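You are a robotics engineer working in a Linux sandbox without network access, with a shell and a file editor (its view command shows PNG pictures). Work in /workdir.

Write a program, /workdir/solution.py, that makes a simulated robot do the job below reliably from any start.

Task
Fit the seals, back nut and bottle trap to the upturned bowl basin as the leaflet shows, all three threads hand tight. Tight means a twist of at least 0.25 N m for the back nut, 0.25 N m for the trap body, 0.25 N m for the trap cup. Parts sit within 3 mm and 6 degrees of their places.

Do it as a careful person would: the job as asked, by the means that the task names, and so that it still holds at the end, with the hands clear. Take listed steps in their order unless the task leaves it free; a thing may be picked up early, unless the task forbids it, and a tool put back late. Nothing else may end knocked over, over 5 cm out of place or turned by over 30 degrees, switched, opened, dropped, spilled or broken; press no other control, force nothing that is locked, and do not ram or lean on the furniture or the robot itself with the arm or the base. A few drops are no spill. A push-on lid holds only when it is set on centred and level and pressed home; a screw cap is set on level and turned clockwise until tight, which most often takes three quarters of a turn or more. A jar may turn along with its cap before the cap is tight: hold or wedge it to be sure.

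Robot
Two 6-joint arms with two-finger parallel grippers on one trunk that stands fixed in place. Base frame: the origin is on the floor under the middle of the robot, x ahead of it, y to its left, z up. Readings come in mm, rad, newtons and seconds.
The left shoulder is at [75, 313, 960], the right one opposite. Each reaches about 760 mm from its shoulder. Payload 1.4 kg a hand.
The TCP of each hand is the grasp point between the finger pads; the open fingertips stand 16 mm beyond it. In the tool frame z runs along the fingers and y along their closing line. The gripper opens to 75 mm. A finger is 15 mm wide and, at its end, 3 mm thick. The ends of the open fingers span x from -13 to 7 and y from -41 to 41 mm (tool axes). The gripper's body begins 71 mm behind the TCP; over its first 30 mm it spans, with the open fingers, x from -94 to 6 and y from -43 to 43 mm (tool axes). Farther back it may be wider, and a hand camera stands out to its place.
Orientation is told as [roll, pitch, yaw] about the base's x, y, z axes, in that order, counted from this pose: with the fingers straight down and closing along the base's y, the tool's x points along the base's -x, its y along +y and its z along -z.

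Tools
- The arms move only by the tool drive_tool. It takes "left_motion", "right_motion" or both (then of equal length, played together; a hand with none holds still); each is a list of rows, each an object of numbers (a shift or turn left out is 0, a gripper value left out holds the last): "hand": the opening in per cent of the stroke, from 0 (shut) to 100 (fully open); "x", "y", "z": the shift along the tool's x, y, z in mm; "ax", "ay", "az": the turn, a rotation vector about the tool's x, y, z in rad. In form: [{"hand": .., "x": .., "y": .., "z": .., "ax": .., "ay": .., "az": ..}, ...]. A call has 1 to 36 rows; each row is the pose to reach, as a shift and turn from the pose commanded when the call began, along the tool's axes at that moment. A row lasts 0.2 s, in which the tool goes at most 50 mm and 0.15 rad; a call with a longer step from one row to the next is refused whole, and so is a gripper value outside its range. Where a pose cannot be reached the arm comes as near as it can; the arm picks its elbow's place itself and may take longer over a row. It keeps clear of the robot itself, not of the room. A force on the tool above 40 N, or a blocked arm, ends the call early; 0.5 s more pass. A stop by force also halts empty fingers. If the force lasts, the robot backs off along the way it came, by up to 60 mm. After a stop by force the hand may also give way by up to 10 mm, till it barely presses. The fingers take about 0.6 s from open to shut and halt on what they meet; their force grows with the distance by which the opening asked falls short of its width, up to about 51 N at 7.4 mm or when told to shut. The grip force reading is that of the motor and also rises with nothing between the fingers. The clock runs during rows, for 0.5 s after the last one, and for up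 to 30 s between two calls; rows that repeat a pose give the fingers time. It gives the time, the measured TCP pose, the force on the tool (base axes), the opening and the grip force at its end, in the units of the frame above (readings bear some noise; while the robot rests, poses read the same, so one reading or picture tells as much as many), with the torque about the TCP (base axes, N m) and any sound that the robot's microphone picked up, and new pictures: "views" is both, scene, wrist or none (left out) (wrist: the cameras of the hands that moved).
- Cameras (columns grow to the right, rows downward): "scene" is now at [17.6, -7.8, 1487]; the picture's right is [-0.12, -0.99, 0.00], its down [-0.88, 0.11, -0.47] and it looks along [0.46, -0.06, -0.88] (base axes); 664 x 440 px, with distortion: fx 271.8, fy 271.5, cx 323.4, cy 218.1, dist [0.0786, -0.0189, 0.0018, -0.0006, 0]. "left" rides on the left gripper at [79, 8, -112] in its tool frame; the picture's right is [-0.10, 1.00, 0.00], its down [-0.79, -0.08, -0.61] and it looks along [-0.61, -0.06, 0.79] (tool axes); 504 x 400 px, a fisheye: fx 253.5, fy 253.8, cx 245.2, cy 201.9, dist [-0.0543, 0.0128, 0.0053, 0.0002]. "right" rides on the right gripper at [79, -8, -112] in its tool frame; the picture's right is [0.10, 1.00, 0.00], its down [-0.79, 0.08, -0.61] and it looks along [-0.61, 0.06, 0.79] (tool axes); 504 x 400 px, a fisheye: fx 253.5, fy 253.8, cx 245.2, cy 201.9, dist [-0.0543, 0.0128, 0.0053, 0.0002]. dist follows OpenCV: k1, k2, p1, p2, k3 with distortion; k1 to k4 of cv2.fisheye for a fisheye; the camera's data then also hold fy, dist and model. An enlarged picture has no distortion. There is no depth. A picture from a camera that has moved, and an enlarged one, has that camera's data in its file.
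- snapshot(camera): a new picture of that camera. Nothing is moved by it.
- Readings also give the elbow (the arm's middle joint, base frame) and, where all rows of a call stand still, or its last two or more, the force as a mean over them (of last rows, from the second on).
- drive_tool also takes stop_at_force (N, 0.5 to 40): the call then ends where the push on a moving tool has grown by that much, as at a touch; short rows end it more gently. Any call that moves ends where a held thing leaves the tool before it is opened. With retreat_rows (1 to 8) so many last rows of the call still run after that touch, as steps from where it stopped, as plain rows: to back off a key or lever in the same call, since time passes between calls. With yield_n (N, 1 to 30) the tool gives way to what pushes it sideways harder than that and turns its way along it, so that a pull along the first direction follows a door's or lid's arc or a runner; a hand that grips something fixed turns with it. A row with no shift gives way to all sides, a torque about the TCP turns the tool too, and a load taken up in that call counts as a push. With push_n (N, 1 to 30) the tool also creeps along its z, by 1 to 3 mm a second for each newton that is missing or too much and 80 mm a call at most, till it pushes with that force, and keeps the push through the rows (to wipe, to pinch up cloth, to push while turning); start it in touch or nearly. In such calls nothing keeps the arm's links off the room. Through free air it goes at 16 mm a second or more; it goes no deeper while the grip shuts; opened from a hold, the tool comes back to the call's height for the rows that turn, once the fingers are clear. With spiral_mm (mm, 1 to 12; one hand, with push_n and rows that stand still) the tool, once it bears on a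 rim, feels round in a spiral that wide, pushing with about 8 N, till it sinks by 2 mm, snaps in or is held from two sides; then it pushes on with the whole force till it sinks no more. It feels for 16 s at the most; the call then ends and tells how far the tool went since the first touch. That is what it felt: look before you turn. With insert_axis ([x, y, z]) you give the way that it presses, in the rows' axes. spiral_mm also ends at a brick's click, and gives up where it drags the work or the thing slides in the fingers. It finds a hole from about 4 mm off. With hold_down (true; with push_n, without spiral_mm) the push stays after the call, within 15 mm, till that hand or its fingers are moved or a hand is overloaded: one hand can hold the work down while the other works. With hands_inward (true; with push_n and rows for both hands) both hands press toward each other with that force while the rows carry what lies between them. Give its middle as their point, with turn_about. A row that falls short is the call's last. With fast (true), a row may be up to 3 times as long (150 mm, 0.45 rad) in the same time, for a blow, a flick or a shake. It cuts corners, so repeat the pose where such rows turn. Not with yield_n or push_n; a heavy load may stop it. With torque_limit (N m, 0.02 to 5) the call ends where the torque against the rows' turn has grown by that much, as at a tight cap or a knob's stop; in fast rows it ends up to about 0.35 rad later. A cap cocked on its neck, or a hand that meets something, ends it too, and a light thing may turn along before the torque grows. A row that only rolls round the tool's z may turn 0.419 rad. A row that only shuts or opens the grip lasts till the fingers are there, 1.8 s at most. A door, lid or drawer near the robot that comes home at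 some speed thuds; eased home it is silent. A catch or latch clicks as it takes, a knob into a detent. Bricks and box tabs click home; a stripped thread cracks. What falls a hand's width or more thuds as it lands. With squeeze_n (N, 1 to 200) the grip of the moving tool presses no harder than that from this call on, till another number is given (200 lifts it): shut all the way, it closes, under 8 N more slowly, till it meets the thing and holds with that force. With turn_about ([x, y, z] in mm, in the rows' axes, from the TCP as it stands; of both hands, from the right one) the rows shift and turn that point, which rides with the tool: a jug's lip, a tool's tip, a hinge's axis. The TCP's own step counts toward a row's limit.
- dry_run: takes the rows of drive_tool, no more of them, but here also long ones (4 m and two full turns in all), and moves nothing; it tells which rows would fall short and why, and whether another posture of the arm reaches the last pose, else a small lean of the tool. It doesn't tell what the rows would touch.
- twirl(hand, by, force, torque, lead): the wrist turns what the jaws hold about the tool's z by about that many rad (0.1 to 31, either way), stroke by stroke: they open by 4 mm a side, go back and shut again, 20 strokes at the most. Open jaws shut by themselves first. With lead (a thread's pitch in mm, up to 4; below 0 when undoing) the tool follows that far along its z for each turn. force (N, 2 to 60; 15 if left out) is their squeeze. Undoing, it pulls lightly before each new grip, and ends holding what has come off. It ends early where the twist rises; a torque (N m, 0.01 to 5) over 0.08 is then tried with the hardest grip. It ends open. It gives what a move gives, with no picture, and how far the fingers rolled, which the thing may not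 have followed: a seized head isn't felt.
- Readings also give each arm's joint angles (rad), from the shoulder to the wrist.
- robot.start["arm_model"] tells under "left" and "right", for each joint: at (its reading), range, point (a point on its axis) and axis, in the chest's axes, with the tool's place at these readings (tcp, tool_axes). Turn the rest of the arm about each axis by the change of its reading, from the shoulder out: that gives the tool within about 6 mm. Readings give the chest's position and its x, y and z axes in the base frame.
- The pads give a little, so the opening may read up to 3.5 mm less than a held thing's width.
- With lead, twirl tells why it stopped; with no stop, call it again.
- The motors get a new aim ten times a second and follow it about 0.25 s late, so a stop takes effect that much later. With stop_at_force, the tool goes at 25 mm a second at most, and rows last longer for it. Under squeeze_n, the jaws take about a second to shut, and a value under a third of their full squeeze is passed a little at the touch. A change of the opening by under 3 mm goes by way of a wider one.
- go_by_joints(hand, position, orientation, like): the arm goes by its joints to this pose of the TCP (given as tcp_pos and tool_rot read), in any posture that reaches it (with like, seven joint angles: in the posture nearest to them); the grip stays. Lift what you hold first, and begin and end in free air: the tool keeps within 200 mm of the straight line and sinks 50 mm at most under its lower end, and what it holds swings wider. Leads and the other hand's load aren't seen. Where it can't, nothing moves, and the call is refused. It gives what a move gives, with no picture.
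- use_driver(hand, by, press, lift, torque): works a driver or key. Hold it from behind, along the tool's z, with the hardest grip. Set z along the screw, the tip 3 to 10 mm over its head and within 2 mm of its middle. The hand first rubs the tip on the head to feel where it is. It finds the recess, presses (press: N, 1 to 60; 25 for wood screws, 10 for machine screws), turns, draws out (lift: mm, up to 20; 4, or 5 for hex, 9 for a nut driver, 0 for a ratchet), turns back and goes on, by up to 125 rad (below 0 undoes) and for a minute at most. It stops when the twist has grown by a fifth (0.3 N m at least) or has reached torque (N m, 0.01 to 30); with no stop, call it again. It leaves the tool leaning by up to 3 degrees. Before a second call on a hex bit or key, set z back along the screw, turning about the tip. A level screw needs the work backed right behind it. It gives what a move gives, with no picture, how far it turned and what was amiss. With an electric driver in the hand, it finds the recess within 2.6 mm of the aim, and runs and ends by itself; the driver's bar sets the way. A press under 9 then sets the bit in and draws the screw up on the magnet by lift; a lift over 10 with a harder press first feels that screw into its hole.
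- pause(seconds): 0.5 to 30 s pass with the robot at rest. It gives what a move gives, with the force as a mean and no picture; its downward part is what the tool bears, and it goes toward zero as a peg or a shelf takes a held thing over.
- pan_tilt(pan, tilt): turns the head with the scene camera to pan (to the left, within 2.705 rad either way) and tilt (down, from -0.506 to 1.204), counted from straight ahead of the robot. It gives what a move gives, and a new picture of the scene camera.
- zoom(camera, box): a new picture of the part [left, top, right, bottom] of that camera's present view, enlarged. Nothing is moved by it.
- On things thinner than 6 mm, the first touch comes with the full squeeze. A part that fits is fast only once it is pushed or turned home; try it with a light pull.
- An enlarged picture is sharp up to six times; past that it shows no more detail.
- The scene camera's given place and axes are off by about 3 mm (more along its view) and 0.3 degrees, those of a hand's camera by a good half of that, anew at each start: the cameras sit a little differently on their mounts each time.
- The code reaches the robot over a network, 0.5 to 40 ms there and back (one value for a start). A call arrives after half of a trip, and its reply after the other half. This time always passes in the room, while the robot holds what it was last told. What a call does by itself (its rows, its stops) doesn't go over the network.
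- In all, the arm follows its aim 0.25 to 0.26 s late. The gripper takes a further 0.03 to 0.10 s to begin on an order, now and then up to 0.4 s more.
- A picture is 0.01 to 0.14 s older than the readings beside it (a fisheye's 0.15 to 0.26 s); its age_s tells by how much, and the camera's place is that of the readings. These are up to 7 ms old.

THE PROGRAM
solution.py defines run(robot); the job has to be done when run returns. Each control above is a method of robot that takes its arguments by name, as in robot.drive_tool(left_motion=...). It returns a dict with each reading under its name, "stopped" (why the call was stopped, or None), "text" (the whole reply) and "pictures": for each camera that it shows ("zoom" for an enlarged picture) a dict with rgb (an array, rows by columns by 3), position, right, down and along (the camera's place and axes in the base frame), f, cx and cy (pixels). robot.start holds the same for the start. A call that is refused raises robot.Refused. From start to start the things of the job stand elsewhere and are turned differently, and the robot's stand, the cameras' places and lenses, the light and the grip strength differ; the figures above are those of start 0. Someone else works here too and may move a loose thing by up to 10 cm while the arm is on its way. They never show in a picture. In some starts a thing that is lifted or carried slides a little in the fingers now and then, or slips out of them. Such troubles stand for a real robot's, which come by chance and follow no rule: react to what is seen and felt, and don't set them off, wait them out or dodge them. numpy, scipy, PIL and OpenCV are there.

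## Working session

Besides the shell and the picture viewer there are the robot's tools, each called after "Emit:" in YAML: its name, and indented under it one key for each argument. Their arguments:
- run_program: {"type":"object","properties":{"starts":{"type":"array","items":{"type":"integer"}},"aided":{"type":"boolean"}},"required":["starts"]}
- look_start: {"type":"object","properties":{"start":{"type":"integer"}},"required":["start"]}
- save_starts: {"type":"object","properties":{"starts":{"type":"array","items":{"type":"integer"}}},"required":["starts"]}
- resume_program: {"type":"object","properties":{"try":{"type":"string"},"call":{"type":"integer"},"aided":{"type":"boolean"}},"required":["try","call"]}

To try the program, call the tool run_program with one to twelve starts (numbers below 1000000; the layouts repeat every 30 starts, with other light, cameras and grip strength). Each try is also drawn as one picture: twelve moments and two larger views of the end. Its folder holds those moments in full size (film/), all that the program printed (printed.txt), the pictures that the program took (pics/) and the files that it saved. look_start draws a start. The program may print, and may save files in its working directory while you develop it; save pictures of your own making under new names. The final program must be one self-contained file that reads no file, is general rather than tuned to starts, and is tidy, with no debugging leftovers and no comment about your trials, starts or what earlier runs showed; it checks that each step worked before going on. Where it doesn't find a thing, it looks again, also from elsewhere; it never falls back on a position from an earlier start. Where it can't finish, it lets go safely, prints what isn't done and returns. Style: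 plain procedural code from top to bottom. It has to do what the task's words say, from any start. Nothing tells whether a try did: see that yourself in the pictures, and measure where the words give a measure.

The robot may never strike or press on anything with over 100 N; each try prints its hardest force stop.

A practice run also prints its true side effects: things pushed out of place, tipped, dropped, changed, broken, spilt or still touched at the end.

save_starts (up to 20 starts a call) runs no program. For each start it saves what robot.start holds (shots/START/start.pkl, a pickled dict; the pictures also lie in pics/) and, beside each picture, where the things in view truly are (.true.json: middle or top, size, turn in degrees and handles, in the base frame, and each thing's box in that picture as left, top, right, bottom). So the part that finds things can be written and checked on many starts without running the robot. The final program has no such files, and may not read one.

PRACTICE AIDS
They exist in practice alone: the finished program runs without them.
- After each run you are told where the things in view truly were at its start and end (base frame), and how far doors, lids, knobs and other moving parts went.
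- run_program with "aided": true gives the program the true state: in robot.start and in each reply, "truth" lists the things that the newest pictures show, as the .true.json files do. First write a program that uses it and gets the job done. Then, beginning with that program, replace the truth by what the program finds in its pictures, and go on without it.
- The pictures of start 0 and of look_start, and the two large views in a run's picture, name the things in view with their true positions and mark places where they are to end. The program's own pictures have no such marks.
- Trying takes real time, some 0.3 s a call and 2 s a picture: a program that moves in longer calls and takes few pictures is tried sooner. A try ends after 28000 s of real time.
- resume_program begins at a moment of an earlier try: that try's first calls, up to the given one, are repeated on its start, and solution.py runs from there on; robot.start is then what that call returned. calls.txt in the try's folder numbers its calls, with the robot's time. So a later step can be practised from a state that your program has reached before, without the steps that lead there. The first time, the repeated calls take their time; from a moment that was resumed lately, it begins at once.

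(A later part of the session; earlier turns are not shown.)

```bash
cd /workdir/dev; cat p1_*.py p2_*.py
```

```text
"""Fit the seals, back nut and bottle trap to the waste of an upturned basin.

Lengths are in mm and angles in rad. A pose is a 4x4 matrix; the origin of a part is the
middle of its underside as it is fitted, and its z runs up its axis.
"""
import contextlib
import itertools
import math

import cv2
import numpy as np
from scipy.spatial.transform import Rotation

DEG = math.pi / 180
UP = np.array([0.0, 0.0, 1.0])


# ---------------------------------------------------------------- poses

def turn(x=0.0, y=0.0, z=0.0):
    return cv2.Rodrigues(np.array([x, y, z], float))[0]


def turn_vector(rotation):
    return cv2.Rodrigues(rotation)[0].ravel()


def frame(position=(0, 0, 0), rotation=np.eye(3)):
    pose = np.eye(4)
    pose[:3, :3], pose[:3, 3] = rotation, position
    return pose


def inverse(pose):
    return frame(-pose[:3, :3].T @ pose[:3, 3], pose[:3, :3].T)


def apply(pose, points):
    return np.asarray(points, float) @ pose[:3, :3].T + pose[:3, 3]


def nudged(pose, step):
    """The pose shifted by step[:3] and turned about its own origin by step[3:], in base axes."""
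    return frame(pose[:3, 3] + step[:3], turn(*step[3:]) @ pose[:3, :3])


def raised(pose, height):
    return frame((0, 0, height)) @ pose


def spun(pose, point, angle):
    """The pose turned about the vertical through a point."""
    return frame(point, turn(z=angle)) @ frame(-point) @ pose


def gap(start, end):
    """The step that nudges start to end."""
    return np.concatenate([end[:3, 3] - start[:3, 3], turn_vector(end[:3, :3] @ start[:3, :3].T)])


def length(vectors):
    return np.sqrt(np.einsum("...i,...i", vectors, vectors))


def unit(vectors):
    return vectors / (length(vectors)[..., None] + 1e-9)


def lean(pose):
    return math.acos(min(1.0, max(-1.0, pose[2, 2])))


def heading(pose):
    """The bearing of a pose about the vertical, taken from its y axis."""
    return math.atan2(-pose[0, 1], pose[1, 1])


def wrapped(angle, period=2 * math.pi):
    return (angle + period / 2) % period - period / 2


# ---------------------------------------------------------------- shapes

# Mixes of log red, green and blue that are higher on a part than on whatever lies behind it.
TINTS = {"plain": (0, 0, 0), "black": (-0.3, -0.3, -0.3), "blue": (-1, 0, 1), "red": (1, -1, 0),
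         "green": (-1, 1, 0), "brass": (0.5, 0.5, -1), "white": (0.6, -0.2, 0.3)}

# A finger from root to tip: tool z, tool x of its sloping back, thickness.
FINGER = np.array([(-62, -60, 27), (-10, -23, 7), (5, -13, 4.4), (16, -4, 2.6)], float)
# A finger's outline as the hand camera sees it: up its outer edge, over the tip, down its back.
FINGER_OUTLINE = np.array([(7, 12.9, -25), (7, 8.65, -15), (7, 7.05, -10), (7, 2.7, 14.3), (7, 2.3, 15), (7, 1.0, 15),
                           (-6.5, 0, 13), (-13.6, 0, 5), (-20.8, 0, -5), (-29.8, 0, -20)])


def lathe(tint, outline, flats=0.0):
    """A turned shape from its half section, listed anticlockwise.

    Each corner is (radius, height, weight of its circle, weight of the flank that follows);
    a circle of negative weight lies on a rounded face and shows only as an outline.
    With flats, the outside is cut to a hexagon of that half width.
    """
    outline = np.array(outline, float)
    corners = outline[:, :2]
    runs = np.roll(corners, -1, 0) - corners
    normals = unit(runs[:, ::-1] * [1, -1])
    creases, flanks = [np.zeros((0, 13))], [np.zeros((0, 5))]
    for index, (r, z, circle, flank) in enumerate(outline):
        if circle:
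            angles = np.linspace(0, 2 * math.pi, int(min(r, 45) * 3), endpoint=False)
            out = np.c_[np.cos(angles), np.sin(angles), 0 * angles]
            faces = [out * normal[0] + UP * normal[1] for normal in normals[[index - 1, index]]]
            creases.append(np.c_[out * r + UP * z, np.cross(UP, out), faces[0], faces[1], 0 * angles + circle])
        if flank:
            count = max(1, round(length(runs[index]) / 2))
            spots = corners[index] + runs[index] * (np.arange(count)[:, None] + 0.5) / count
            flanks.append(np.c_[spots, np.tile([*normals[index], flank], (count, 1))])
    height = corners[:, 1].max()
    for angle in np.arange(6 if flats else 0) * 60 * DEG:
        out, along = turn(z=angle)[:, 0], turn(z=angle)[:, 1]
        for share in np.linspace(-0.5, 0.5, 13):
            for z, face in ((0, -UP), (height, UP)):
                creases.append([np.r_[(out + along * share) * flats + UP * z, along, out, face, 1]])
        for z in np.linspace(0, height, 7)[1:-1]:
            corner = (out + along * 0.566) * flats + UP * z
            creases.append([np.r_[corner, UP, out, turn(z=angle + 60 * DEG)[:, 0], 1]])
    section = np.zeros((int(height * 5) + 6, int(corners[:, 0].max() * 5) + 4), np.uint8)
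    cv2.fillPoly(section, [np.round(corners * 5 + [0, 2]).astype(np.int32)], 1)
    section = cv2.erode(section, np.ones((5, 5), np.uint8)) > 0
    creases = np.vstack(creases)
    return {"tint": tint, "flats": flats, "round": not flats, "height": height, "radius": corners[:, 0].max(),
            "lie": frame(), "section": section, "flanks": np.vstack(flanks),
            "creases": np.split(creases[:, :12], 4, axis=1) + [creases[:, 12]]}


def finger_pair(opening):
    """The outlines of both fingers as a shape that can be located."""
    creases = []
    for side in (-1, 1):
        corners = (FINGER_OUTLINE + [-0.7, opening / 2, 0.2]) * [1, side, 1]
        for index, (start, end) in enumerate(zip(corners, corners[1:])):
            faces = [1, 0, 0, 0, side * (index < 4), 0.3] if index < 5 else [0, -side, 0, -1, 0, 0.5]
            count = 0 if index == 5 else 12 if index == 4 else int(length(end - start))
            creases += [np.r_[point, unit(end - start), faces, 1] for point in np.linspace(start, end, count)]
    creases = np.array(creases)
    return {"tint": "black", "flats": 0.0, "section": np.zeros((1, 1), bool), "flanks": np.zeros((0, 5)),
            "creases": np.split(creases[:, :12], 4, axis=1) + [creases[:, 12]]}


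def ring(tint, inner, outer, height):
    return lathe(tint, [(inner, 0, 1, 0), (outer, 0, 1, 1), (outer, height, 1, 0), (inner, height, 1, 0)])


def upside_down(shape):
    return {**shape, "lie": frame(UP * shape["height"], turn(x=math.pi))}


def on_its_side(shape, handle):
    """A shape laid with its top toward y, over an origin that is handle (mm) from its foot."""
    return {**shape, "lie": frame((0, -handle, shape["radius"]), turn(x=-math.pi / 2)), "round": False,
            "height": 2 * shape["radius"], "radius": math.hypot(handle, shape["radius"])}


DOME = np.array([(118.0, 0.0), (114.9, 7.6), (112.9, 15.1), (111.1, 22.4), (108.7, 29.5), (104.9, 36.1),
                 (99.9, 42.0), (94.3, 47.2), (88.3, 51.8), (82.1, 55.8), (75.8, 59.2), (69.2, 61.9),
                 (62.6, 64.0), (56.0, 65.3), (49.3, 65.8), (42.6, 65.6)])
BOSS_TOP, TAIL_TOP = 74.0, 114.0
BASIN = [
    (lathe("white", [(0, 0, 0, 0)] + [(r, z, -1, 0.4) for r, z in DOME] + [(0, 64, 0, 0)]), frame()),
    (lathe("plain", [(0, 0, 0, 0), (45.0, 0, 0.5, 0), (43.15, 6.3, 0.5, 0), (0, 6.3, 0, 0)]), frame(UP * 67.7)),
    (lathe("brass", [(16.25, 0, 0, 0), (20.78, 0, 1, 1), (20.78, 37.9, 0.5, 0), (19.6, 40, 1, 0),
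                     (17.2, 40, 0, 0), (16.25, 39, 1, 0)]), frame(UP * BOSS_TOP))]

SHAPES = {
    "thick seal": lathe("black", [(21.3, 0.2, 1, 0), (28.5, 0.2, 1, 1), (28.5, 8.9, 0.5, 0), (22.3, 8.9, -1, 0),
                                  (21.3, 7.9, 0.5, 0)]),
    "slip washer": ring("blue", 22.05, 28.5, 4.0),
    "back nut": lathe("brass", [(21.55, 0, 1, 0), (29.4, 0, 0, 0), (29.4, 11.5, 0, 0), (21.55, 11.5, 1, 0)], 25.5),
    "stepped washer": lathe("red", [(12.05, 0, 1, 0), (14.9, 0, 1, 1), (14.9, 6.9, 0, 0), (20.5, 6.9, 1, 1),
                                    (20.5, 10.9, 1, 0), (12.05, 10.9, 1, 0)]),
    "trap body": lathe("plain", [(21, 0, 0, 0), (27.5, 0, 1, 1), (27.5, 48.9, 1, 0), (22.9, 49.4, 0, 1),
                                 (22.9, 64.5, -1, 0), (21.65, 65.7, 1, 0), (16.7, 65.7, 1, 0), (15.2, 64.2, 1, 0),
                                 (15.2, 20, 0, 0), (21, 20, 0, 0)]),
    "dip tube": lathe("plain", [(12, 0, 0, 0), (14.5, 0, 1, 1), (14.5, 61, -1, 0), (13.5, 62, -1, 0), (12, 62, 1, 0)]),
    "cup seal": ring("green", 24.1, 27.5, 3.9),
    "trap cup": lathe("plain", [(24, 0, 0, 0), (28.7, 0, 1, 1), (28.5, 47.5, 0, 0), (28.3, 48.8, -1, 0),
                                (27.1, 51, -1, 0), (24.9, 52.3, -1, 0), (0, 52.5, 0, 0), (0, 50, 0, 0),
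                                (24, 50, 0, 0)])}
SHAPES.update({"trap body on its side": on_its_side(SHAPES["trap body"], 62),
               "trap body upside down": upside_down(SHAPES["trap body"]),
               "dip tube on its side": on_its_side(SHAPES["dip tube"], 35),
               "trap cup on its side": on_its_side(SHAPES["trap cup"], 32),
               "trap cup upside down": upside_down(SHAPES["trap cup"])})


def forms_of(part):
    """The names of the ways in which a part may lie on the table, upright first."""
    return [name for name in SHAPES if name.startswith(part)]


def part_of(form):
    return next(name for name in SHAPES if form.startswith(name))


def middle_of(form):
    return apply(SHAPES[form]["lie"], UP * SHAPES[part_of(form)]["height"] / 2)
```

Emit:
run_program:
  starts: [301,303,317,322]
  aided: true

```text
start 301: the program ran to its end; ended at 2826 s after 660 calls; force stops 0; side effects: none; picture: runs/033_start301/film.png
truly, at the start (base frame, mm): thick seal middle [693.0, 251.0, 729.0], turned 141.0 degrees; slip washer middle [438.0, 249.0, 742.0], turned -80.0 degrees; stepped washer middle [451.0, 175.0, 745.0], turned -80.0 degrees; dip tube middle [648.0, -455.0, 756.0], turned -11.0 degrees; cup seal middle [464.0, 102.0, 742.0], turned -80.0 degrees; back nut middle [355.0, -138.0, 731.0], turned -86.0 degrees; trap body middle [461.0, -448.0, 758.0], turned 115.0 degrees; trap cup middle [578.0, -390.0, 751.0], turned -117.0 degrees; bowl basin middle [535.0, -150.0, 782.0], turned -90.0 degrees; washer board middle [451.0, 175.0, 732.0], turned -80.0 degrees
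truly, at the end (base frame, mm): thick seal middle [693.0, 251.0, 729.0], turned 141.0 degrees; slip washer middle [438.0, 249.0, 742.0], turned -80.0 degrees; stepped washer middle [451.0, 175.0, 745.0], turned -80.0 degrees; dip tube middle [490.0, -409.0, 756.0], turned 115.0 degrees; cup seal middle [464.0, 102.0, 742.0], turned -80.0 degrees; back nut middle [355.0, -138.0, 731.0], turned -86.0 degrees; trap body middle [533.0, -309.0, 750.0], turned -171.0 degrees; trap cup middle [384.0, -239.0, 754.0], turned 30.0 degrees

start 303: the program ran to its end; ended at 2059 s after 401 calls; force stops 0; side effects: none; picture: runs/033_start303/film.png
truly, at the start (base frame, mm): thick seal middle [363.0, 267.0, 729.0], turned 111.0 degrees; slip washer middle [493.0, 230.0, 742.0], turned -90.0 degrees; stepped washer middle [493.0, 155.0, 745.0], turned -90.0 degrees; dip tube middle [531.0, -361.0, 756.0], turned -78.0 degrees; cup seal middle [492.0, 80.0, 742.0], turned -90.0 degrees; back nut middle [623.0, 81.0, 731.0], turned -108.0 degrees; trap body middle [607.0, -295.0, 758.0], turned -173.0 degrees; trap cup middle [463.0, -281.0, 751.0], turned 127.0 degrees; bowl basin middle [535.0, -100.0, 782.0], turned -90.0 degrees; washer board middle [493.0, 155.0, 732.0], turned -90.0 degrees
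truly, at the end (base frame, mm): thick seal middle [363.0, 267.0, 729.0], turned 111.0 degrees; slip washer middle [493.0, 230.0, 742.0], turned -90.0 degrees; stepped washer middle [493.0, 155.0, 745.0], turned -90.0 degrees; dip tube middle [417.0, -566.0, 756.0], turned 2.0 degrees; cup seal middle [492.0, 80.0, 742.0], turned -90.0 degrees; back nut middle [623.0, 81.0, 731.0], turned -108.0 degrees; trap body middle [395.0, -405.0, 750.0], turned -107.0 degrees; trap cup middle [349.0, -180.0, 751.0], turned -36.0 degrees

start 317: the program ran to its end; ended at 1789 s after 646 calls; force stops 0; side effects: none; picture: runs/033_start317/film.png
truly, at the start (base frame, mm): thick seal middle [763.0, 285.0, 729.0], turned 71.0 degrees; slip washer middle [464.0, 325.0, 742.0], turned -98.0 degrees; stepped washer middle [454.0, 251.0, 745.0], turned -98.0 degrees; dip tube middle [502.0, -290.0, 756.0], turned 68.0 degrees; cup seal middle [443.0, 177.0, 742.0], turned -98.0 degrees; back nut middle [590.0, 196.0, 731.0], turned -63.0 degrees; trap body middle [409.0, -412.0, 758.0], turned -105.0 degrees; trap cup middle [588.0, -274.0, 751.0], turned -66.0 degrees; bowl basin middle [535.0, -50.0, 782.0], turned -90.0 degrees; washer board middle [454.0, 251.0, 732.0], turned -98.0 degrees
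truly, at the end (base frame, mm): thick seal middle [763.0, 285.0, 729.0], turned 71.0 degrees; slip washer middle [464.0, 325.0, 742.0], turned -98.0 degrees; stepped washer middle [454.0, 251.0, 745.0], turned -98.0 degrees; dip tube middle [382.0, -492.0, 756.0], turned 118.0 degrees; cup seal middle [443.0, 177.0, 742.0], turned -98.0 degrees; back nut middle [590.0, 196.0, 731.0], turned -63.0 degrees; trap body middle [520.0, -442.0, 758.0], turned 13.0 degrees; trap cup middle [367.0, -343.0, 753.0], turned -28.0 degrees; washer board middle [454.0, 251.0, 732.0], turned -98.0 degrees

start 322: the program ran to its end; ended at 1700 s after 398 calls; force stops 0; side effects: none; picture: runs/033_start322/film.png
truly, at the start (base frame, mm): thick seal middle [606.0, 168.0, 729.0], turned -91.0 degrees; slip washer middle [420.0, 320.0, 742.0], turned -102.0 degrees; stepped washer middle [405.0, 247.0, 745.0], turned -102.0 degrees; dip tube middle [561.0, -263.0, 756.0], turned -142.0 degrees; cup seal middle [390.0, 173.0, 742.0], turned -102.0 degrees; back nut middle [529.0, 227.0, 731.0], turned -8.0 degrees; trap body middle [481.0, -237.0, 758.0], turned 171.0 degrees; trap cup middle [461.0, -462.0, 751.0], turned 143.0 degrees; washer board middle [405.0, 247.0, 732.0], turned -102.0 degrees
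truly, at the end (base frame, mm): thick seal middle [606.0, 168.0, 729.0], turned -91.0 degrees; slip washer middle [420.0, 320.0, 742.0], turned -102.0 degrees; stepped washer middle [405.0, 247.0, 745.0], turned -102.0 degrees; dip tube middle [387.0, -143.0, 756.0], turned 168.0 degrees; cup seal middle [390.0, 173.0, 742.0], turned -102.0 degrees; back nut middle [529.0, 227.0, 731.0], turned -8.0 degrees; trap body middle [316.0, -446.0, 751.0], turned -49.0 degrees; trap cup middle [522.0, -273.0, 754.0], turned 17.0 degrees; washer board middle [405.0, 247.0, 732.0], turned -102.0 degrees
```

```bash
cd /workdir/dev; cat p3_*.py p4_*.py p5_*.py
```

```text
# ---------------------------------------------------------------- seeing a known shape

def camera_pose(picture):
    axes = np.array([picture["right"], picture["down"], picture["along"]], float).T
    return frame(picture["position"], turn(*turn_vector(axes)))


def project(picture, points):
    """Pixels of points; the small distortion of a wide picture is left out."""
    local = apply(inverse(camera_pose(picture)), points)
    across = length(local[..., :2])[..., None] + 1e-9
    if picture.get("model") == "fisheye":
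        spread = np.arctan2(across, local[..., 2:]) / across
    else:
        spread = 1 / np.maximum(local[..., 2:], 1.0)
    return local[..., :2] * spread * picture["f"] + [picture["cx"], picture["cy"]]


def in_solid(shape, local):
    """Whether points, given in a shape's own axes, lie in its material."""
    if "opening" in shape:
        x, y, z = local[..., 0], abs(local[..., 1]) - shape["opening"] / 2, local[..., 2]
        back = np.interp(z, FINGER[:, 0], FINGER[:, 1])
        thick = np.interp(z, FINGER[:, 0], FINGER[:, 2])
        finger = (z < 18) & (x < 9.5) & (x > back - 3) & (y > -2) & (y < thick + 2.5)
        return finger | ((z < -58) & (x < 8) & (y < 30))
    section = shape["section"]
    row = np.clip((local[..., 2] * 5 + 2).astype(int), 0, section.shape[0] - 1)
    column = np.minimum((np.hypot(local[..., 0], local[..., 1]) * 5).astype(int), section.shape[1] - 1)
    inside = section[row, column]
    if shape["flats"]:
        for angle in (0, 60 * DEG, 120 * DEG):
            reach = abs(local[..., 0] * math.cos(angle) + local[..., 1] * math.sin(angle))
            inside = inside & (reach < shape["flats"] - 0.3)
    return inside


def blocked(things, points, directions):
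    """Whether the ray from each point runs into one of the things (pairs of shape and pose)."""
    steps = np.r_[np.arange(0.8, 30, 1.2), np.arange(30, 130, 3.0)]
    rays = np.float32(points[:, None] + directions[:, None] * steps[:, None])
    hit = np.zeros(len(points), bool)
    for shape, pose in things if len(points) else ():
        hit |= in_solid(shape, cv2.transform(rays, inverse(pose)[:3])).any(1)
    return hit


def shape_edges(shape, eye):
    """Points on the edges of a shape seen from eye: place, tangent, outward side, weight.

    The outward side is zero on a crease, where both faces are turned to the eye.
    """
    points, tangents, first, second, weights = shape["creases"]
    sight = eye - points
    first_seen, second_seen = (first * sight).sum(1) > 0, (second * sight).sum(1) > 0
    outward = (first + second) * (first_seen != second_seen)[:, None]
    seen = np.where(weights > 0, first_seen | second_seen, first_seen != second_seen)
    rows = [np.c_[points, tangents, outward, abs(weights)][seen]]
    r, z, normal_r, normal_z, weight = shape["flanks"].T
    cosine = (r * normal_r - normal_z * (eye[2] - z)) / (normal_r * math.hypot(eye[0], eye[1]) + 1e-9)
    for side in (-1, 1):
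        angle = math.atan2(eye[1], eye[0]) + side * np.arccos(np.clip(cosine, -1, 1))
        points = np.c_[r * np.cos(angle), r * np.sin(angle), z]
        normals = np.c_[normal_r * np.cos(angle), normal_r * np.sin(angle), normal_z]
        rows.append(np.c_[points, unit(np.cross(normals, eye - points)), normals, weight][abs(cosine) < 1])
    return np.vstack(rows)


def contour(picture, group, pose, blockers=()):
    """The visible edges of a rigid group (pairs of shape and placing), in the group's axes.

    Where a coloured shape stands against another colour, its edge carries that tint.
    """
    eye = np.array(picture["position"], float)
    things = [(shape, pose @ placing) for shape, placing in group] + list(blockers)
    height, width = picture["rgb"].shape[:2]
    rows = []
    for shape, placing in group:
        place = pose @ placing
        edges = shape_edges(shape, apply(inverse(place), eye))
        points = apply(place, edges[:, :3])
        pixels = project(picture, points)
        keep = ((pixels > 4) & (pixels < [width - 5, height - 5])).all(1)
        keep[keep] = ~blocked(things, points[keep], unit(eye - points[keep]))
        edges, points = edges[keep], points[keep]
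        alike = [thing for thing in things if thing[0]["tint"] == shape["tint"]]
        tinted = edges[:, 6:9].any(1) & ~blocked(alike, points, unit(points - eye))
        weights = edges[:, 9] * np.where(tinted | (shape["tint"] == "plain"), 1.0, 0.4)
        tint = np.where(tinted, list(TINTS).index(shape["tint"]), 0)
        axes = placing[:3, :3].T
        rows.append(np.c_[apply(placing, edges[:, :3]), edges[:, 3:6] @ axes, edges[:, 6:9] @ axes, weights, tint])
    return np.vstack(rows)


def edge_pixels(picture, edges, pose):
    """Pixels of the edges and their normals in the picture, pointing out of the shape."""
    points = apply(pose, edges[:, :3])
    tangents, outward = edges[:, 3:6] @ pose[:3, :3].T, edges[:, 6:9] @ pose[:3, :3].T
    across = unit(np.cross(tangents, points - picture["position"]))
    across *= np.where((across * outward).sum(1) < 0, -1, 1)[:, None]
    pixels, ahead, aside = project(picture, np.array([points, points + 0.1 * tangents, points + 0.1 * across]))
    normals = unit((ahead - pixels)[:, ::-1] * [1, -1])
    return pixels, normals * np.where((normals * (aside - pixels)).sum(1) < 0, -1, 1)[:, None]


def edge_fields(rgb, blur, tints):
    """For each tint, a field whose product with an edge's key is near 1 on such an edge."""
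    colour = np.log(cv2.GaussianBlur(rgb.astype(np.float32), (0, 0), blur) + 15)
    slopes = [cv2.Sobel(colour, -1, 1, 0, scale=blur / 3.2), cv2.Sobel(colour, -1, 0, 1, scale=blur / 3.2)]
    fields = np.zeros((len(TINTS),) + rgb.shape[:2] + (2,), np.float32)
    for index, mix in enumerate(TINTS.values()):
        if index in tints and index:
            gx, gy = (slope @ np.float32(mix) for slope in slopes)
            fields[index] = np.dstack([gx, gy]) / -np.sqrt(gx * gx + gy * gy + 0.07 ** 2)[..., None]
        elif index in tints:
            gx, gy = (cv2.transform(slope, 2.5 * np.eye(3) - 0.5) for slope in slopes)
            xx, yy, xy = (product @ np.full(3, 1 / 3, np.float32) for product in (gx * gx, gy * gy, gx * gy))
            fields[0] = np.dstack([xx - yy, 2 * xy]) / (xx + yy + 0.05 ** 2)[..., None]
    return fields


def edge_keys(edges, normals):
    x, y = normals[..., 0], normals[..., 1]
    doubled = np.stack([x * x - y * y, 2 * x * y], -1)
    return np.where(edges[:, 10:] > 0, normals, doubled) * edges[:, 9:10] / edges[:, 9].sum()


def search(picture, edges, pose, spread, slant, spin, depths=True):
    """The likeliest poses on a grid of shifts, distances, leans and spins around a guess."""
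    camera = camera_pose(picture)
    middle = apply(pose, edges[:, :3].mean(0))
    sight = middle - camera[:3, 3]
    per_mm = picture["f"] / (sight @ camera[:3, 2])
    shrink = min(1.0, 1.25 / per_mm)
    small = cv2.resize(picture["rgb"], None, fx=shrink, fy=shrink, interpolation=cv2.INTER_AREA)
    reach = int(spread * per_mm * shrink) + 1
    edges = edges[::len(edges) // 160 + 1]
    fields = edge_fields(small, 1.0, set(edges[:, 10]))
    fields = np.pad(fields, ((0, 0), (reach, reach), (reach, reach), (0, 0)))
    windows = np.lib.stride_tricks.sliding_window_view(fields, (2 * reach + 1,) * 2, axis=(1, 2))
    shifts = np.arange(-reach, reach + 1)
    remoteness = (shifts[:, None] ** 2 + shifts ** 2) / reach ** 2
    count = round(spread / (0.03 * length(sight))) * depths
    leans = [(0, 0)]
    if slant > 1.5 * DEG:
        for size in np.linspace(0, slant, int(slant / (4 * DEG)) + 2)[1:]:
            around = np.linspace(0, 2 * math.pi, 7 + 6 * int(size / (5 * DEG)))[:-1]
            leans += [(size * math.cos(a), size * math.sin(a)) for a in around]
    found = []
    for depth in np.linspace(-spread, spread, 2 * count + 1) if count else [0]:
        for lean_x, lean_y in leans:
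            for angle in np.arange(-(spin // (7.5 * DEG)), spin // (7.5 * DEG) + 1) * 7.5 * DEG:
                rotation = turn(lean_x, lean_y) @ pose[:3, :3] @ turn(z=angle)
                trial = frame(middle + depth * unit(sight) - rotation @ edges[:, :3].mean(0), rotation)
                pixels, normals = edge_pixels(picture, edges, trial)
                u, v = np.clip((pixels + 0.5) * shrink, 0, np.array(small.shape[1::-1]) - 1).astype(int).T
                keys = edge_keys(edges, normals).astype(np.float32)
                scores = np.tensordot(keys, windows[edges[:, 10].astype(int), v, u], 2) - 0.03 * remoteness
                row, column = np.unravel_index(scores.argmax(), scores.shape)
                shift = camera[:3, :2] @ [shifts[column], shifts[row]] / (per_mm * shrink)
                swing = turn(*np.cross(sight, shift) / (sight @ sight) * (len(leans) > 1))
                centre = middle + depth * unit(sight) + shift * (1 + depth / length(sight))
                found.append((scores.max(), frame(centre - swing @ rotation @ edges[:, :3].mean(0), swing @ rotation)))
    found.sort(key=lambda entry: -entry[0])
    best = []
    for _, trial in found:
        if len(best) < 5 and all(length(gap(trial, other) * [1, 1, 1, 50, 50, 50]) > 4.5 for other in best):
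            best.append(trial)
    return best


def measure_edges(smooth, edges, pixels, normals, window):
    """How far along its normal each edge lies in the picture, and how clear it is (0 to 1)."""
    offsets = np.arange(-window - 1.5, window + 1.6, 0.5)
    along = normals[:, ::-1] * [1, -1]
    profile = 0
    for aside in (-1.5, 0, 1.5):
        spots = ((pixels + aside * along)[:, None] + normals[:, None] * offsets[:, None]).astype(np.float32)
        profile = profile + cv2.remap(smooth, spots, None, cv2.INTER_CUBIC, borderMode=cv2.BORDER_REPLICATE) / 3
    profile = np.maximum(profile, 0) + 15
    change = (profile[:, 4:] - profile[:, :-4]) / profile.mean((1, 2))[:, None, None]
    offsets = offsets[2:-2]
    strength = length(cv2.transform(change, 2 * np.eye(3) - 1 / 3))
    mixes = np.array(list(TINTS.values()), float)[edges[:, 10].astype(int)]
    fall = np.einsum("noc,nc->no", np.log(profile[:, :-4] / profile[:, 4:]), mixes)
    clarity = np.where(edges[:, 10:] > 0, np.clip(fall / (abs(fall) + 0.05), 0, 1), strength / (strength + 0.05))
    peak = (strength[:, 1:-1] >= strength[:, :-2]) & (strength[:, 1:-1] > strength[:, 2:])
    merit = peak * (clarity ** 2)[:, 1:-1] * np.exp(-0.7 * (offsets[1:-1] / window) ** 2)
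    rows, best = np.arange(len(edges)), merit.argmax(1) + 1
    before, top, after = strength[rows, best - 1], strength[rows, best], strength[rows, best + 1]
    fine = np.clip(0.25 * (after - before) / (2 * top - before - after + 1e-9), -0.25, 0.25)
    return offsets[best] + fine, clarity[rows, best] * (merit.max(1) > 0)


def refine(picture, group, pose, guess, doubt, blockers):
    """Pull a pose onto the picture's edges; doubt is how far each of its six terms may leave guess."""
    smooth = cv2.GaussianBlur(picture["rgb"].astype(np.float32), (0, 0), 0.8)
    per_mm = picture["f"] / length(pose[:3, 3] - picture["position"])
    deltas = np.diag([0.1, 0.1, 0.1, 0.002, 0.002, 0.002])
    for stage, window in enumerate((2.5, 1.8, 1.3, 1.0, 0.8, 0.6, 0.5, 0.4)):
        window = max(1.5, window * per_mm)
        if stage in (0, 4):
            edges = contour(picture, group, pose, blockers)
        if len(edges) < 25:
            return pose, 0.0, np.zeros((6, 6))
        pixels, normals = edge_pixels(picture, edges, pose)
        offsets, clarity = measure_edges(smooth, edges, pixels, normals, window)
        moved = project(picture, np.array([apply(nudged(pose, delta), edges[:, :3]) for delta in deltas]))
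        slopes = ((moved - pixels) * normals).sum(2).T / deltas.diagonal()
        step = np.zeros(6)
        for _ in range(4):
            misses = offsets - slopes @ step
            weights = edges[:, 9] * clarity / (1 + (misses / (0.3 * window)) ** 2)
            firmness = slopes.T @ (slopes * weights[:, None]) / 4
            pull = slopes.T @ (weights * offsets) / 4 + gap(pose, guess) / doubt ** 2
            step = np.linalg.solve(firmness + np.diag(doubt ** -2), pull)
        pose = nudged(pose, step)
    hits = np.minimum(1, clarity / 0.6) / (1 + (misses / max(0.8, 0.25 * per_mm)) ** 4)
    return pose, np.average(hits, weights=edges[:, 9]), firmness


def locate(picture, group, guess, spread, slant, blockers=(), spin=0.0):
    """Find a group within spread (mm), slant and spin (rad) of a guess.

    Gives its pose, the share of its edges that the picture bears out, and the firmness
    (inverse covariance) of the pose.
    """
    edges = contour(picture, group, guess, blockers)
    if len(edges) < 25:
        return guess, 0.0, np.zeros((6, 6))
    doubt = np.array([spread, spread, spread, slant, slant, max(spin, 0.02)])
    trials = search(picture, edges, guess, spread, slant, spin)
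    return max((refine(picture, group, trial, guess, doubt, blockers) for trial in trials), key=lambda fit: fit[1])


# ---------------------------------------------------------------- the arms

ARM_FOOT = {"left": np.array([60.0, 300.0, 960.0]), "right": np.array([60.0, -300.0, 960.0])}
SHOULDER, UPPER_ARM, FOREARM, WRIST, HAND = 20.0, 264.0, np.array([245.0, 0, 60]), 74.0, np.array([44.0, 0, 166.3])
JOINT_LOW = np.array([-2.58, -1.53, 0.03, -1.53, 0.03, -2.05])
JOINT_HIGH = np.array([2.58, 2.05, 3.05, 1.53, 3.10, 2.05])
FINGERS_DOWN = np.diag([-1.0, 1.0, -1.0])
LINK_MASS = np.array([0.0, 1.2, 0.9, 0.45, 0.35, 0.75])
MEAN_TORQUES = np.array([0.0, 9.5, 4.7, 0.5, 0.0, 0.0])


def chain(hand, joints):
    """The tool's pose, and a point and an axis for each of the six joints."""
    a = turn(z=joints[0])
    b = a @ turn(y=joints[1])
    c = b @ turn(y=joints[2] - math.pi / 2)
    d = c @ turn(y=joints[3] - math.pi / 2)
    tool = d @ turn(x=math.pi / 2 - joints[4]) @ turn(z=-joints[5]) @ FINGERS_DOWN
    points = np.cumsum([ARM_FOOT[hand], a[:, 0] * SHOULDER, b[:, 2] * UPPER_ARM, c @ FOREARM,
                        -d[:, 2] * WRIST, np.zeros(3)], 0)
    axes = np.array([UP, a[:, 1], a[:, 1], a[:, 1], -d[:, 0], tool[:, 2]])
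    return frame(points[5] + tool @ HAND, tool), points, axes


def joints_for(hand, pose, zeros=0.0):
    """Joint angles for a tool pose, and the room (mm) left to the arm's reach and to its motors' limits."""
    wrist = apply(pose, -HAND) - ARM_FOOT[hand]
    base = math.atan2(wrist[1], wrist[0])
    rest = turn(z=-base) @ pose[:3, :3] @ FINGERS_DOWN
    pitch = math.atan2(rest[0, 2], rest[2, 2])
    out = math.hypot(wrist[0], wrist[1]) + WRIST * math.sin(pitch) - SHOULDER
    up = wrist[2] + WRIST * math.cos(pitch)
    lower = length(FOREARM)
    room = UPPER_ARM + lower - math.hypot(out, up)
    span = min(max(math.hypot(out, up), 20), UPPER_ARM + lower - 0.01)
    shoulder = math.atan2(out, up) - math.acos((UPPER_ARM ** 2 + span ** 2 - lower ** 2) / (2 * UPPER_ARM * span))
    elbow = (math.pi + math.atan2(FOREARM[2], FOREARM[0])
             - math.acos((UPPER_ARM ** 2 + lower ** 2 - span ** 2) / (2 * UPPER_ARM * lower)))
    joints = np.array([base, shoulder, elbow, pitch - shoulder - elbow + math.pi,
                       math.acos(min(1.0, max(-1.0, -rest[1, 2]))), -math.atan2(rest[1, 0], rest[1, 1])])
    return joints, min(room, 100 * np.minimum(joints - zeros - JOINT_LOW, JOINT_HIGH - joints + zeros).min())


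def weight_torques(tool, points, axes):
    """The torque (N m) that the links' weight puts on each joint."""
    middles = np.vstack([(points[:5] + points[1:]) / 2, apply(tool, (-38, 0, -95))])
    levers = np.triu(np.ones((6, 6)))[:, :, None] * (middles - points[:, None])
    return (np.cross(np.einsum("jkc,k->jc", levers, LINK_MASS), -UP * 0.00981) * axes).sum(1)


# ---------------------------------------------------------------- moving an arm

# The play between each motor and its link, and the lead of the aim that takes it up.
PLAY = np.array([0.11, 0.0, 0.0, 0.05, 0.14, 0.12]) * DEG
PLAY_LEAD = np.array([0.15, 1.0, 1.0, 0.8, 0.45, 0.5]) * DEG
FRICTION_LAG = np.array([[-0.38, -1.3, -1.05, -0.8, -0.7, -0.65], [0.38, 1.25, 0.8, 0.8, 0.7, 0.65]]) * DEG
STIFFNESS = np.array([80.0, 80.0, 80.0, 10.0, 10.0, 10.0])
WEIGHTS = {"back nut": 0.7, "trap body": 2.0, "trap cup": 1.6}
# Doubts about an arm: joint zeros, joint sag per N m, the foot's place.
ARM_DOUBT = np.r_[np.array([0.5, 0.5, 0.5, 2.6, 1.4, 2.1, 0, 0.06, 0.12, 0.5, 0.6, 0]) * DEG, 12, 4, 6]


def new_arm(robot, hand):
    """All that is known of one arm; terms correct its readings and are learnt as it looks."""
    rotation = Rotation.from_euler("xyz", robot.start[hand + "_tool_rot"]).as_matrix() @ FINGERS_DOWN
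    tool = frame(robot.start[hand + "_tcp_pos"], rotation)
    lens = robot.start["pictures"][hand]
    joints = joints_for(hand, tool)[0]
    arm = {"robot": robot, "hand": hand, "lens": lens, "mount": inverse(tool) @ camera_pose(lens),
           "aim": joints, "read": joints, "slack": np.zeros(6), "lag": FRICTION_LAG.copy(),
           "terms": np.zeros(15), "doubt": np.diag(ARM_DOUBT ** 2), "idle twists": [0.15],
           "parked": True, "load": None, "hold": None}
    take_readings(arm, robot.start)
    return arm


def take_readings(arm, reply):
    read = np.delete(np.array(reply[arm["hand"] + "_joint angles"], float), 2)
    if arm["hand"] == "left":
        read = read * [-1, 1, 1, 1, -1, -1] + [0, 0, 0, 0, math.pi, 0]
    trailing = np.clip(arm["slack"][0] - read[0] + arm["read"][0], -PLAY[0], PLAY[0])
    arm["slack"] = np.r_[trailing, (-PLAY * np.clip((arm["aim"] - read) / PLAY_LEAD, -1, 1))[1:]]
    arm["read"], arm["opening"] = read, reply[arm["hand"] + "_gripper_width"]
    arm["reply"] = reply


def bend(arm, joints, terms):
    """How far the joints truly stand from their readings."""
    return terms[:6] + terms[6:12] * (weight_torques(*chain(arm["hand"], joints)) - MEAN_TORQUES)


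def joints_now(arm, terms=None):
    return arm["read"] + arm["slack"] + bend(arm, arm["read"], arm["terms"] if terms is None else terms)


def tool_now(arm, terms=None):
    terms = arm["terms"] if terms is None else terms
    return frame(terms[12:15]) @ chain(arm["hand"], joints_now(arm, terms))[0]


def camera_now(arm, terms=None):
    return tool_now(arm, terms) @ arm["mount"]


def joints_at(arm, pose):
    return joints_for(arm["hand"], frame(-arm["terms"][12:15]) @ pose)[0]


def room_at(arm, pose):
    """The room (mm) left at a tool pose; an arm shakes near full stretch, be it true or only read so."""
    as_read = joints_for(arm["hand"], frame(-arm["terms"][12:15]) @ pose, arm["terms"][:6])[1]
    return min(as_read, joints_for(arm["hand"], pose)[1])


def tool_at(arm, joints):
    return frame(arm["terms"][12:15]) @ chain(arm["hand"], joints)[0]


def push_lead(arm, joints, push=0.0):
    """The lead of the aim that bears the hand's load and makes the fingertips push with a force (N, base axes)."""
    tool, points, axes = chain(arm["hand"], joints)
    force = UP * (WEIGHTS.get(part_of(arm["load"]), 0.25) if arm["load"] else 0.0) + push
    return (np.cross(apply(tool, (0, 0, 10)) - points, force / 1000) * axes).sum(1) / STIFFNESS


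def resting(arm, aim, place):
    """The aim taken back so near to the joints' place that friction holds them still."""
    middle = place + arm["lag"].mean(0) + push_lead(arm, place)
    return np.clip(aim, middle + 0.4 * FRICTION_LAG[0], middle + 0.4 * FRICTION_LAG[1])


def anchor_aim(arm):
    """Give the arm an absolute aim at which it stays put, as rows only count from the last one."""
    aim = np.clip(resting(arm, arm["aim"], arm["read"]), JOINT_LOW, JOINT_HIGH)
    tool = chain(arm["hand"], aim)[0]
    angles = Rotation.from_matrix(tool[:3, :3] @ FINGERS_DOWN).as_euler("xyz")
    with contextlib.suppress(arm["robot"].Refused):
        reply = arm["robot"].go_by_joints(hand=arm["hand"], position=tool[:3, 3].tolist(), orientation=angles.tolist(),
                                          like=list(arm["reply"][arm["hand"] + "_joint angles"]))
        arm["aim"] = aim
        take_readings(arm, reply)


def send(arm, aims, grip=None, **options):
    """Play a list of joint aims as rows; gives True if a torque limit ended them, and raises at any other stop."""
    poses, last = [], arm["aim"]
    for aim in np.clip(aims, JOINT_LOW, JOINT_HIGH):
        step = gap(chain(arm["hand"], last)[0], chain(arm["hand"], aim)[0])
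        count = int(max(length(step[:3]) / 42, length(step[3:]) / 0.13, abs(aim - last).max() / 0.2)) + 1
        poses += list(np.linspace(last, aim, count + 1)[1:])
        last = aim
    for first in range(0, len(poses), 36):
        back, rows = inverse(chain(arm["hand"], arm["aim"])[0]), []
        for aim in poses[first:first + 36]:
            step = gap(np.eye(4), back @ chain(arm["hand"], aim)[0])
            rows.append(dict(zip(("x", "y", "z", "ax", "ay", "az"), step.tolist())))
            if grip is not None:
                rows[-1]["hand"] = min(100.0, grip / 0.75)
        reply = arm["robot"].drive_tool(**{arm["hand"] + "_motion": rows}, **options)
        arm["aim"] = aim
        take_readings(arm, reply)
        if reply["stopped"] or "out of reach" in reply["text"]:
            say('STOP', reply["stopped"], [l for l in reply["text"].split('\n') if 'reach' in l])
            arm["aim"] = arm["read"]
            anchor_aim(arm)
            if "torque_limit" in options and "torque" in (reply["stopped"] or ""):
                return True
            raise RuntimeError(reply["stopped"] or "the arm can't get there")
    return False


def follow(arm, path, push=0.0, rest=False, **options):
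    """Run through true joint angles, leading each joint by the lag that its friction causes.

    Gives whether a torque limit ended it, and for each joint the place it was sent to and the way it last went.
    """
    place, aims, ways = joints_now(arm), [], np.zeros(6)
    still = resting(arm, arm["aim"], arm["read"]) - push_lead(arm, place)
    for joints in path:
        moving = abs(joints - place) > 0.12 * DEG
        ways = np.where(moving, np.sign(joints - place), ways)
        lead = np.where(ways > 0, arm["lag"][1], arm["lag"][0])
        if not aims:
            aims.append(np.where(moving, arm["read"] + lead, still) + push_lead(arm, place))
        place = np.where(moving, joints, place)
        motors = np.where(ways != 0, place - bend(arm, place, arm["terms"]) + ways * PLAY, arm["read"])
        aims.append(np.where(ways != 0, motors + lead, still) + push_lead(arm, place, push))
    stopped = send(arm, aims + aims[-1:] * 2 + [resting(arm, aims[-1], motors)] * rest, **options)
    if len(path) > 8 and ways[0]:
        arm["slack"][0] = -ways[0] * PLAY[0]
    return stopped, place, ways


def drive(arm, path, **options):
    """Follow a path through free air to rest, see that the arm got there, and learn the lags from where it ends."""
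    for _ in range(2):
        _, place, ways = follow(arm, path, rest=True, **options)
        end = tool_at(arm, place)
        if length(gap(tool_now(arm), end)[:3]) < 15:
            arm["lag"] += 0.2 * np.clip(place - joints_now(arm), -0.6 * DEG, 0.6 * DEG) * [ways < 0, ways > 0]
            arm["lag"] = np.clip(arm["lag"], FRICTION_LAG[0] * [[1.5], [-0.45]], FRICTION_LAG[1] * [[-0.45], [1.5]])
            say('  far', gap(tool_now(arm), end)[:3]) if length(gap(tool_now(arm), end)[:3]) > 9 else None
            return
        say('  FAR', gap(tool_now(arm), end)[:3], np.degrees(place - joints_now(arm)))
        anchor_aim(arm)
        path = line(arm, end, 8)
    raise RuntimeError("the arm is held up")


def line(arm, end, pace=25.0, start=None):
    """Joint angles along the straight line to a tool pose, at most pace (mm) apart."""
    start = tool_now(arm) if start is None else start
    step = gap(start, end)
    count = int(max(length(step[:3]) / pace, length(step[3:]) / (0.005 * pace))) + 1
    return [joints_at(arm, nudged(start, step * share)) for share in np.linspace(0, 1, count + 1)[1:]]


def settle(arm, pose, tolerance=0.7, point=(0, 0, 8)):
    """Edge a point of the tool onto its place in a pose by short pulses, mostly of the wrist."""
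    weights = np.array([1, 1, 0.5, 30, 30, 15])
    reluctance = np.diag([400, 170, 130, 25, 25, 60])
    least = np.array([0.15, 0.07, 0.07, 0.06, 0.06, 0.25]) * DEG
    extra = np.zeros((2, 6))
    for _ in range(8):
        now = tool_now(arm)
        miss = gap(now @ frame(point), pose @ frame(point)) * weights
        _, points, axes = chain(arm["hand"], joints_now(arm))
        slopes = np.c_[np.cross(axes, apply(now, point) - points), axes].T * weights[:, None]
        used = np.ones(6, bool)
        for _ in range(3):
            step = np.linalg.lstsq(np.vstack([slopes * used, reluctance]), np.r_[miss, np.zeros(6)], rcond=None)[0]
            used &= abs(step) > least
        if not used.any() or max(length(miss[:3]), length(miss[3:])) < tolerance:
            break
        step, side, before = step * used, np.array([step < 0, step > 0]) & used, joints_now(arm)
        motors = arm["read"] + (arm["slack"] + step + np.sign(step) * PLAY) * used
        aim = np.where(used, motors + ((arm["lag"] + extra) * side).sum(0) + push_lead(arm, before), arm["aim"])
        send(arm, [aim] * (2 if abs(step).max() < 0.25 * DEG else 3) + [resting(arm, aim, motors)])
        share = (joints_now(arm) - before) / np.where(used, step, 1)
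        extra += side * np.sign(step) * np.select([share < 0.4, share > 1.5], [0.15 * DEG, -0.15 * DEG])


def hand_picture(arm, middle, radius):
    """An enlarged picture of a place from the hand camera, which it shows where it is believed to be."""
    camera = camera_now(arm)
    placed = {"position": camera[:3, 3], "right": camera[:3, 0], "down": camera[:3, 1], "along": camera[:3, 2]}
    lens = {**arm["lens"], **placed}
    half = lens["f"] * math.atan(radius / length(middle - camera[:3, 3]))
    size = np.array(lens["rgb"].shape[1::-1])
    centre = np.clip(project(lens, middle), half, size - half)
    reply = arm["robot"].zoom(camera=arm["hand"], box=np.r_[centre - half, centre + half].tolist())
    return {**reply["pictures"]["zoom"], **placed}


def learn(arm, seen, firmness, anchor, noise):
    """Correct an arm's terms by the sight of a level thing known to stand within noise (mm, by axis) of anchor.

    Gives the thing's pose as the corrected arm sees it.
    """
    local = inverse(camera_now(arm)) @ seen

    def error(terms):
        pose = camera_now(arm, terms) @ local
        return np.r_[pose[:3, 3] - anchor, -pose[1, 2], pose[0, 2]]

    blur = np.linalg.inv(firmness + np.diag([0.01, 0.01, 0.01, 30, 30, 30]))[:5, :5]
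    blur += np.diag([*noise, 0.3 * DEG, 0.3 * DEG]) ** 2
    miss = error(arm["terms"])
    slopes = np.array([error(arm["terms"] + 1e-4 * row) - miss for row in np.eye(15)]).T / 1e-4
    gain = arm["doubt"] @ slopes.T @ np.linalg.inv(slopes @ arm["doubt"] @ slopes.T + blur)
    arm["terms"] = arm["terms"] - gain @ miss
    arm["doubt"] = arm["doubt"] - gain @ slopes @ arm["doubt"]
    return camera_now(arm) @ local
```

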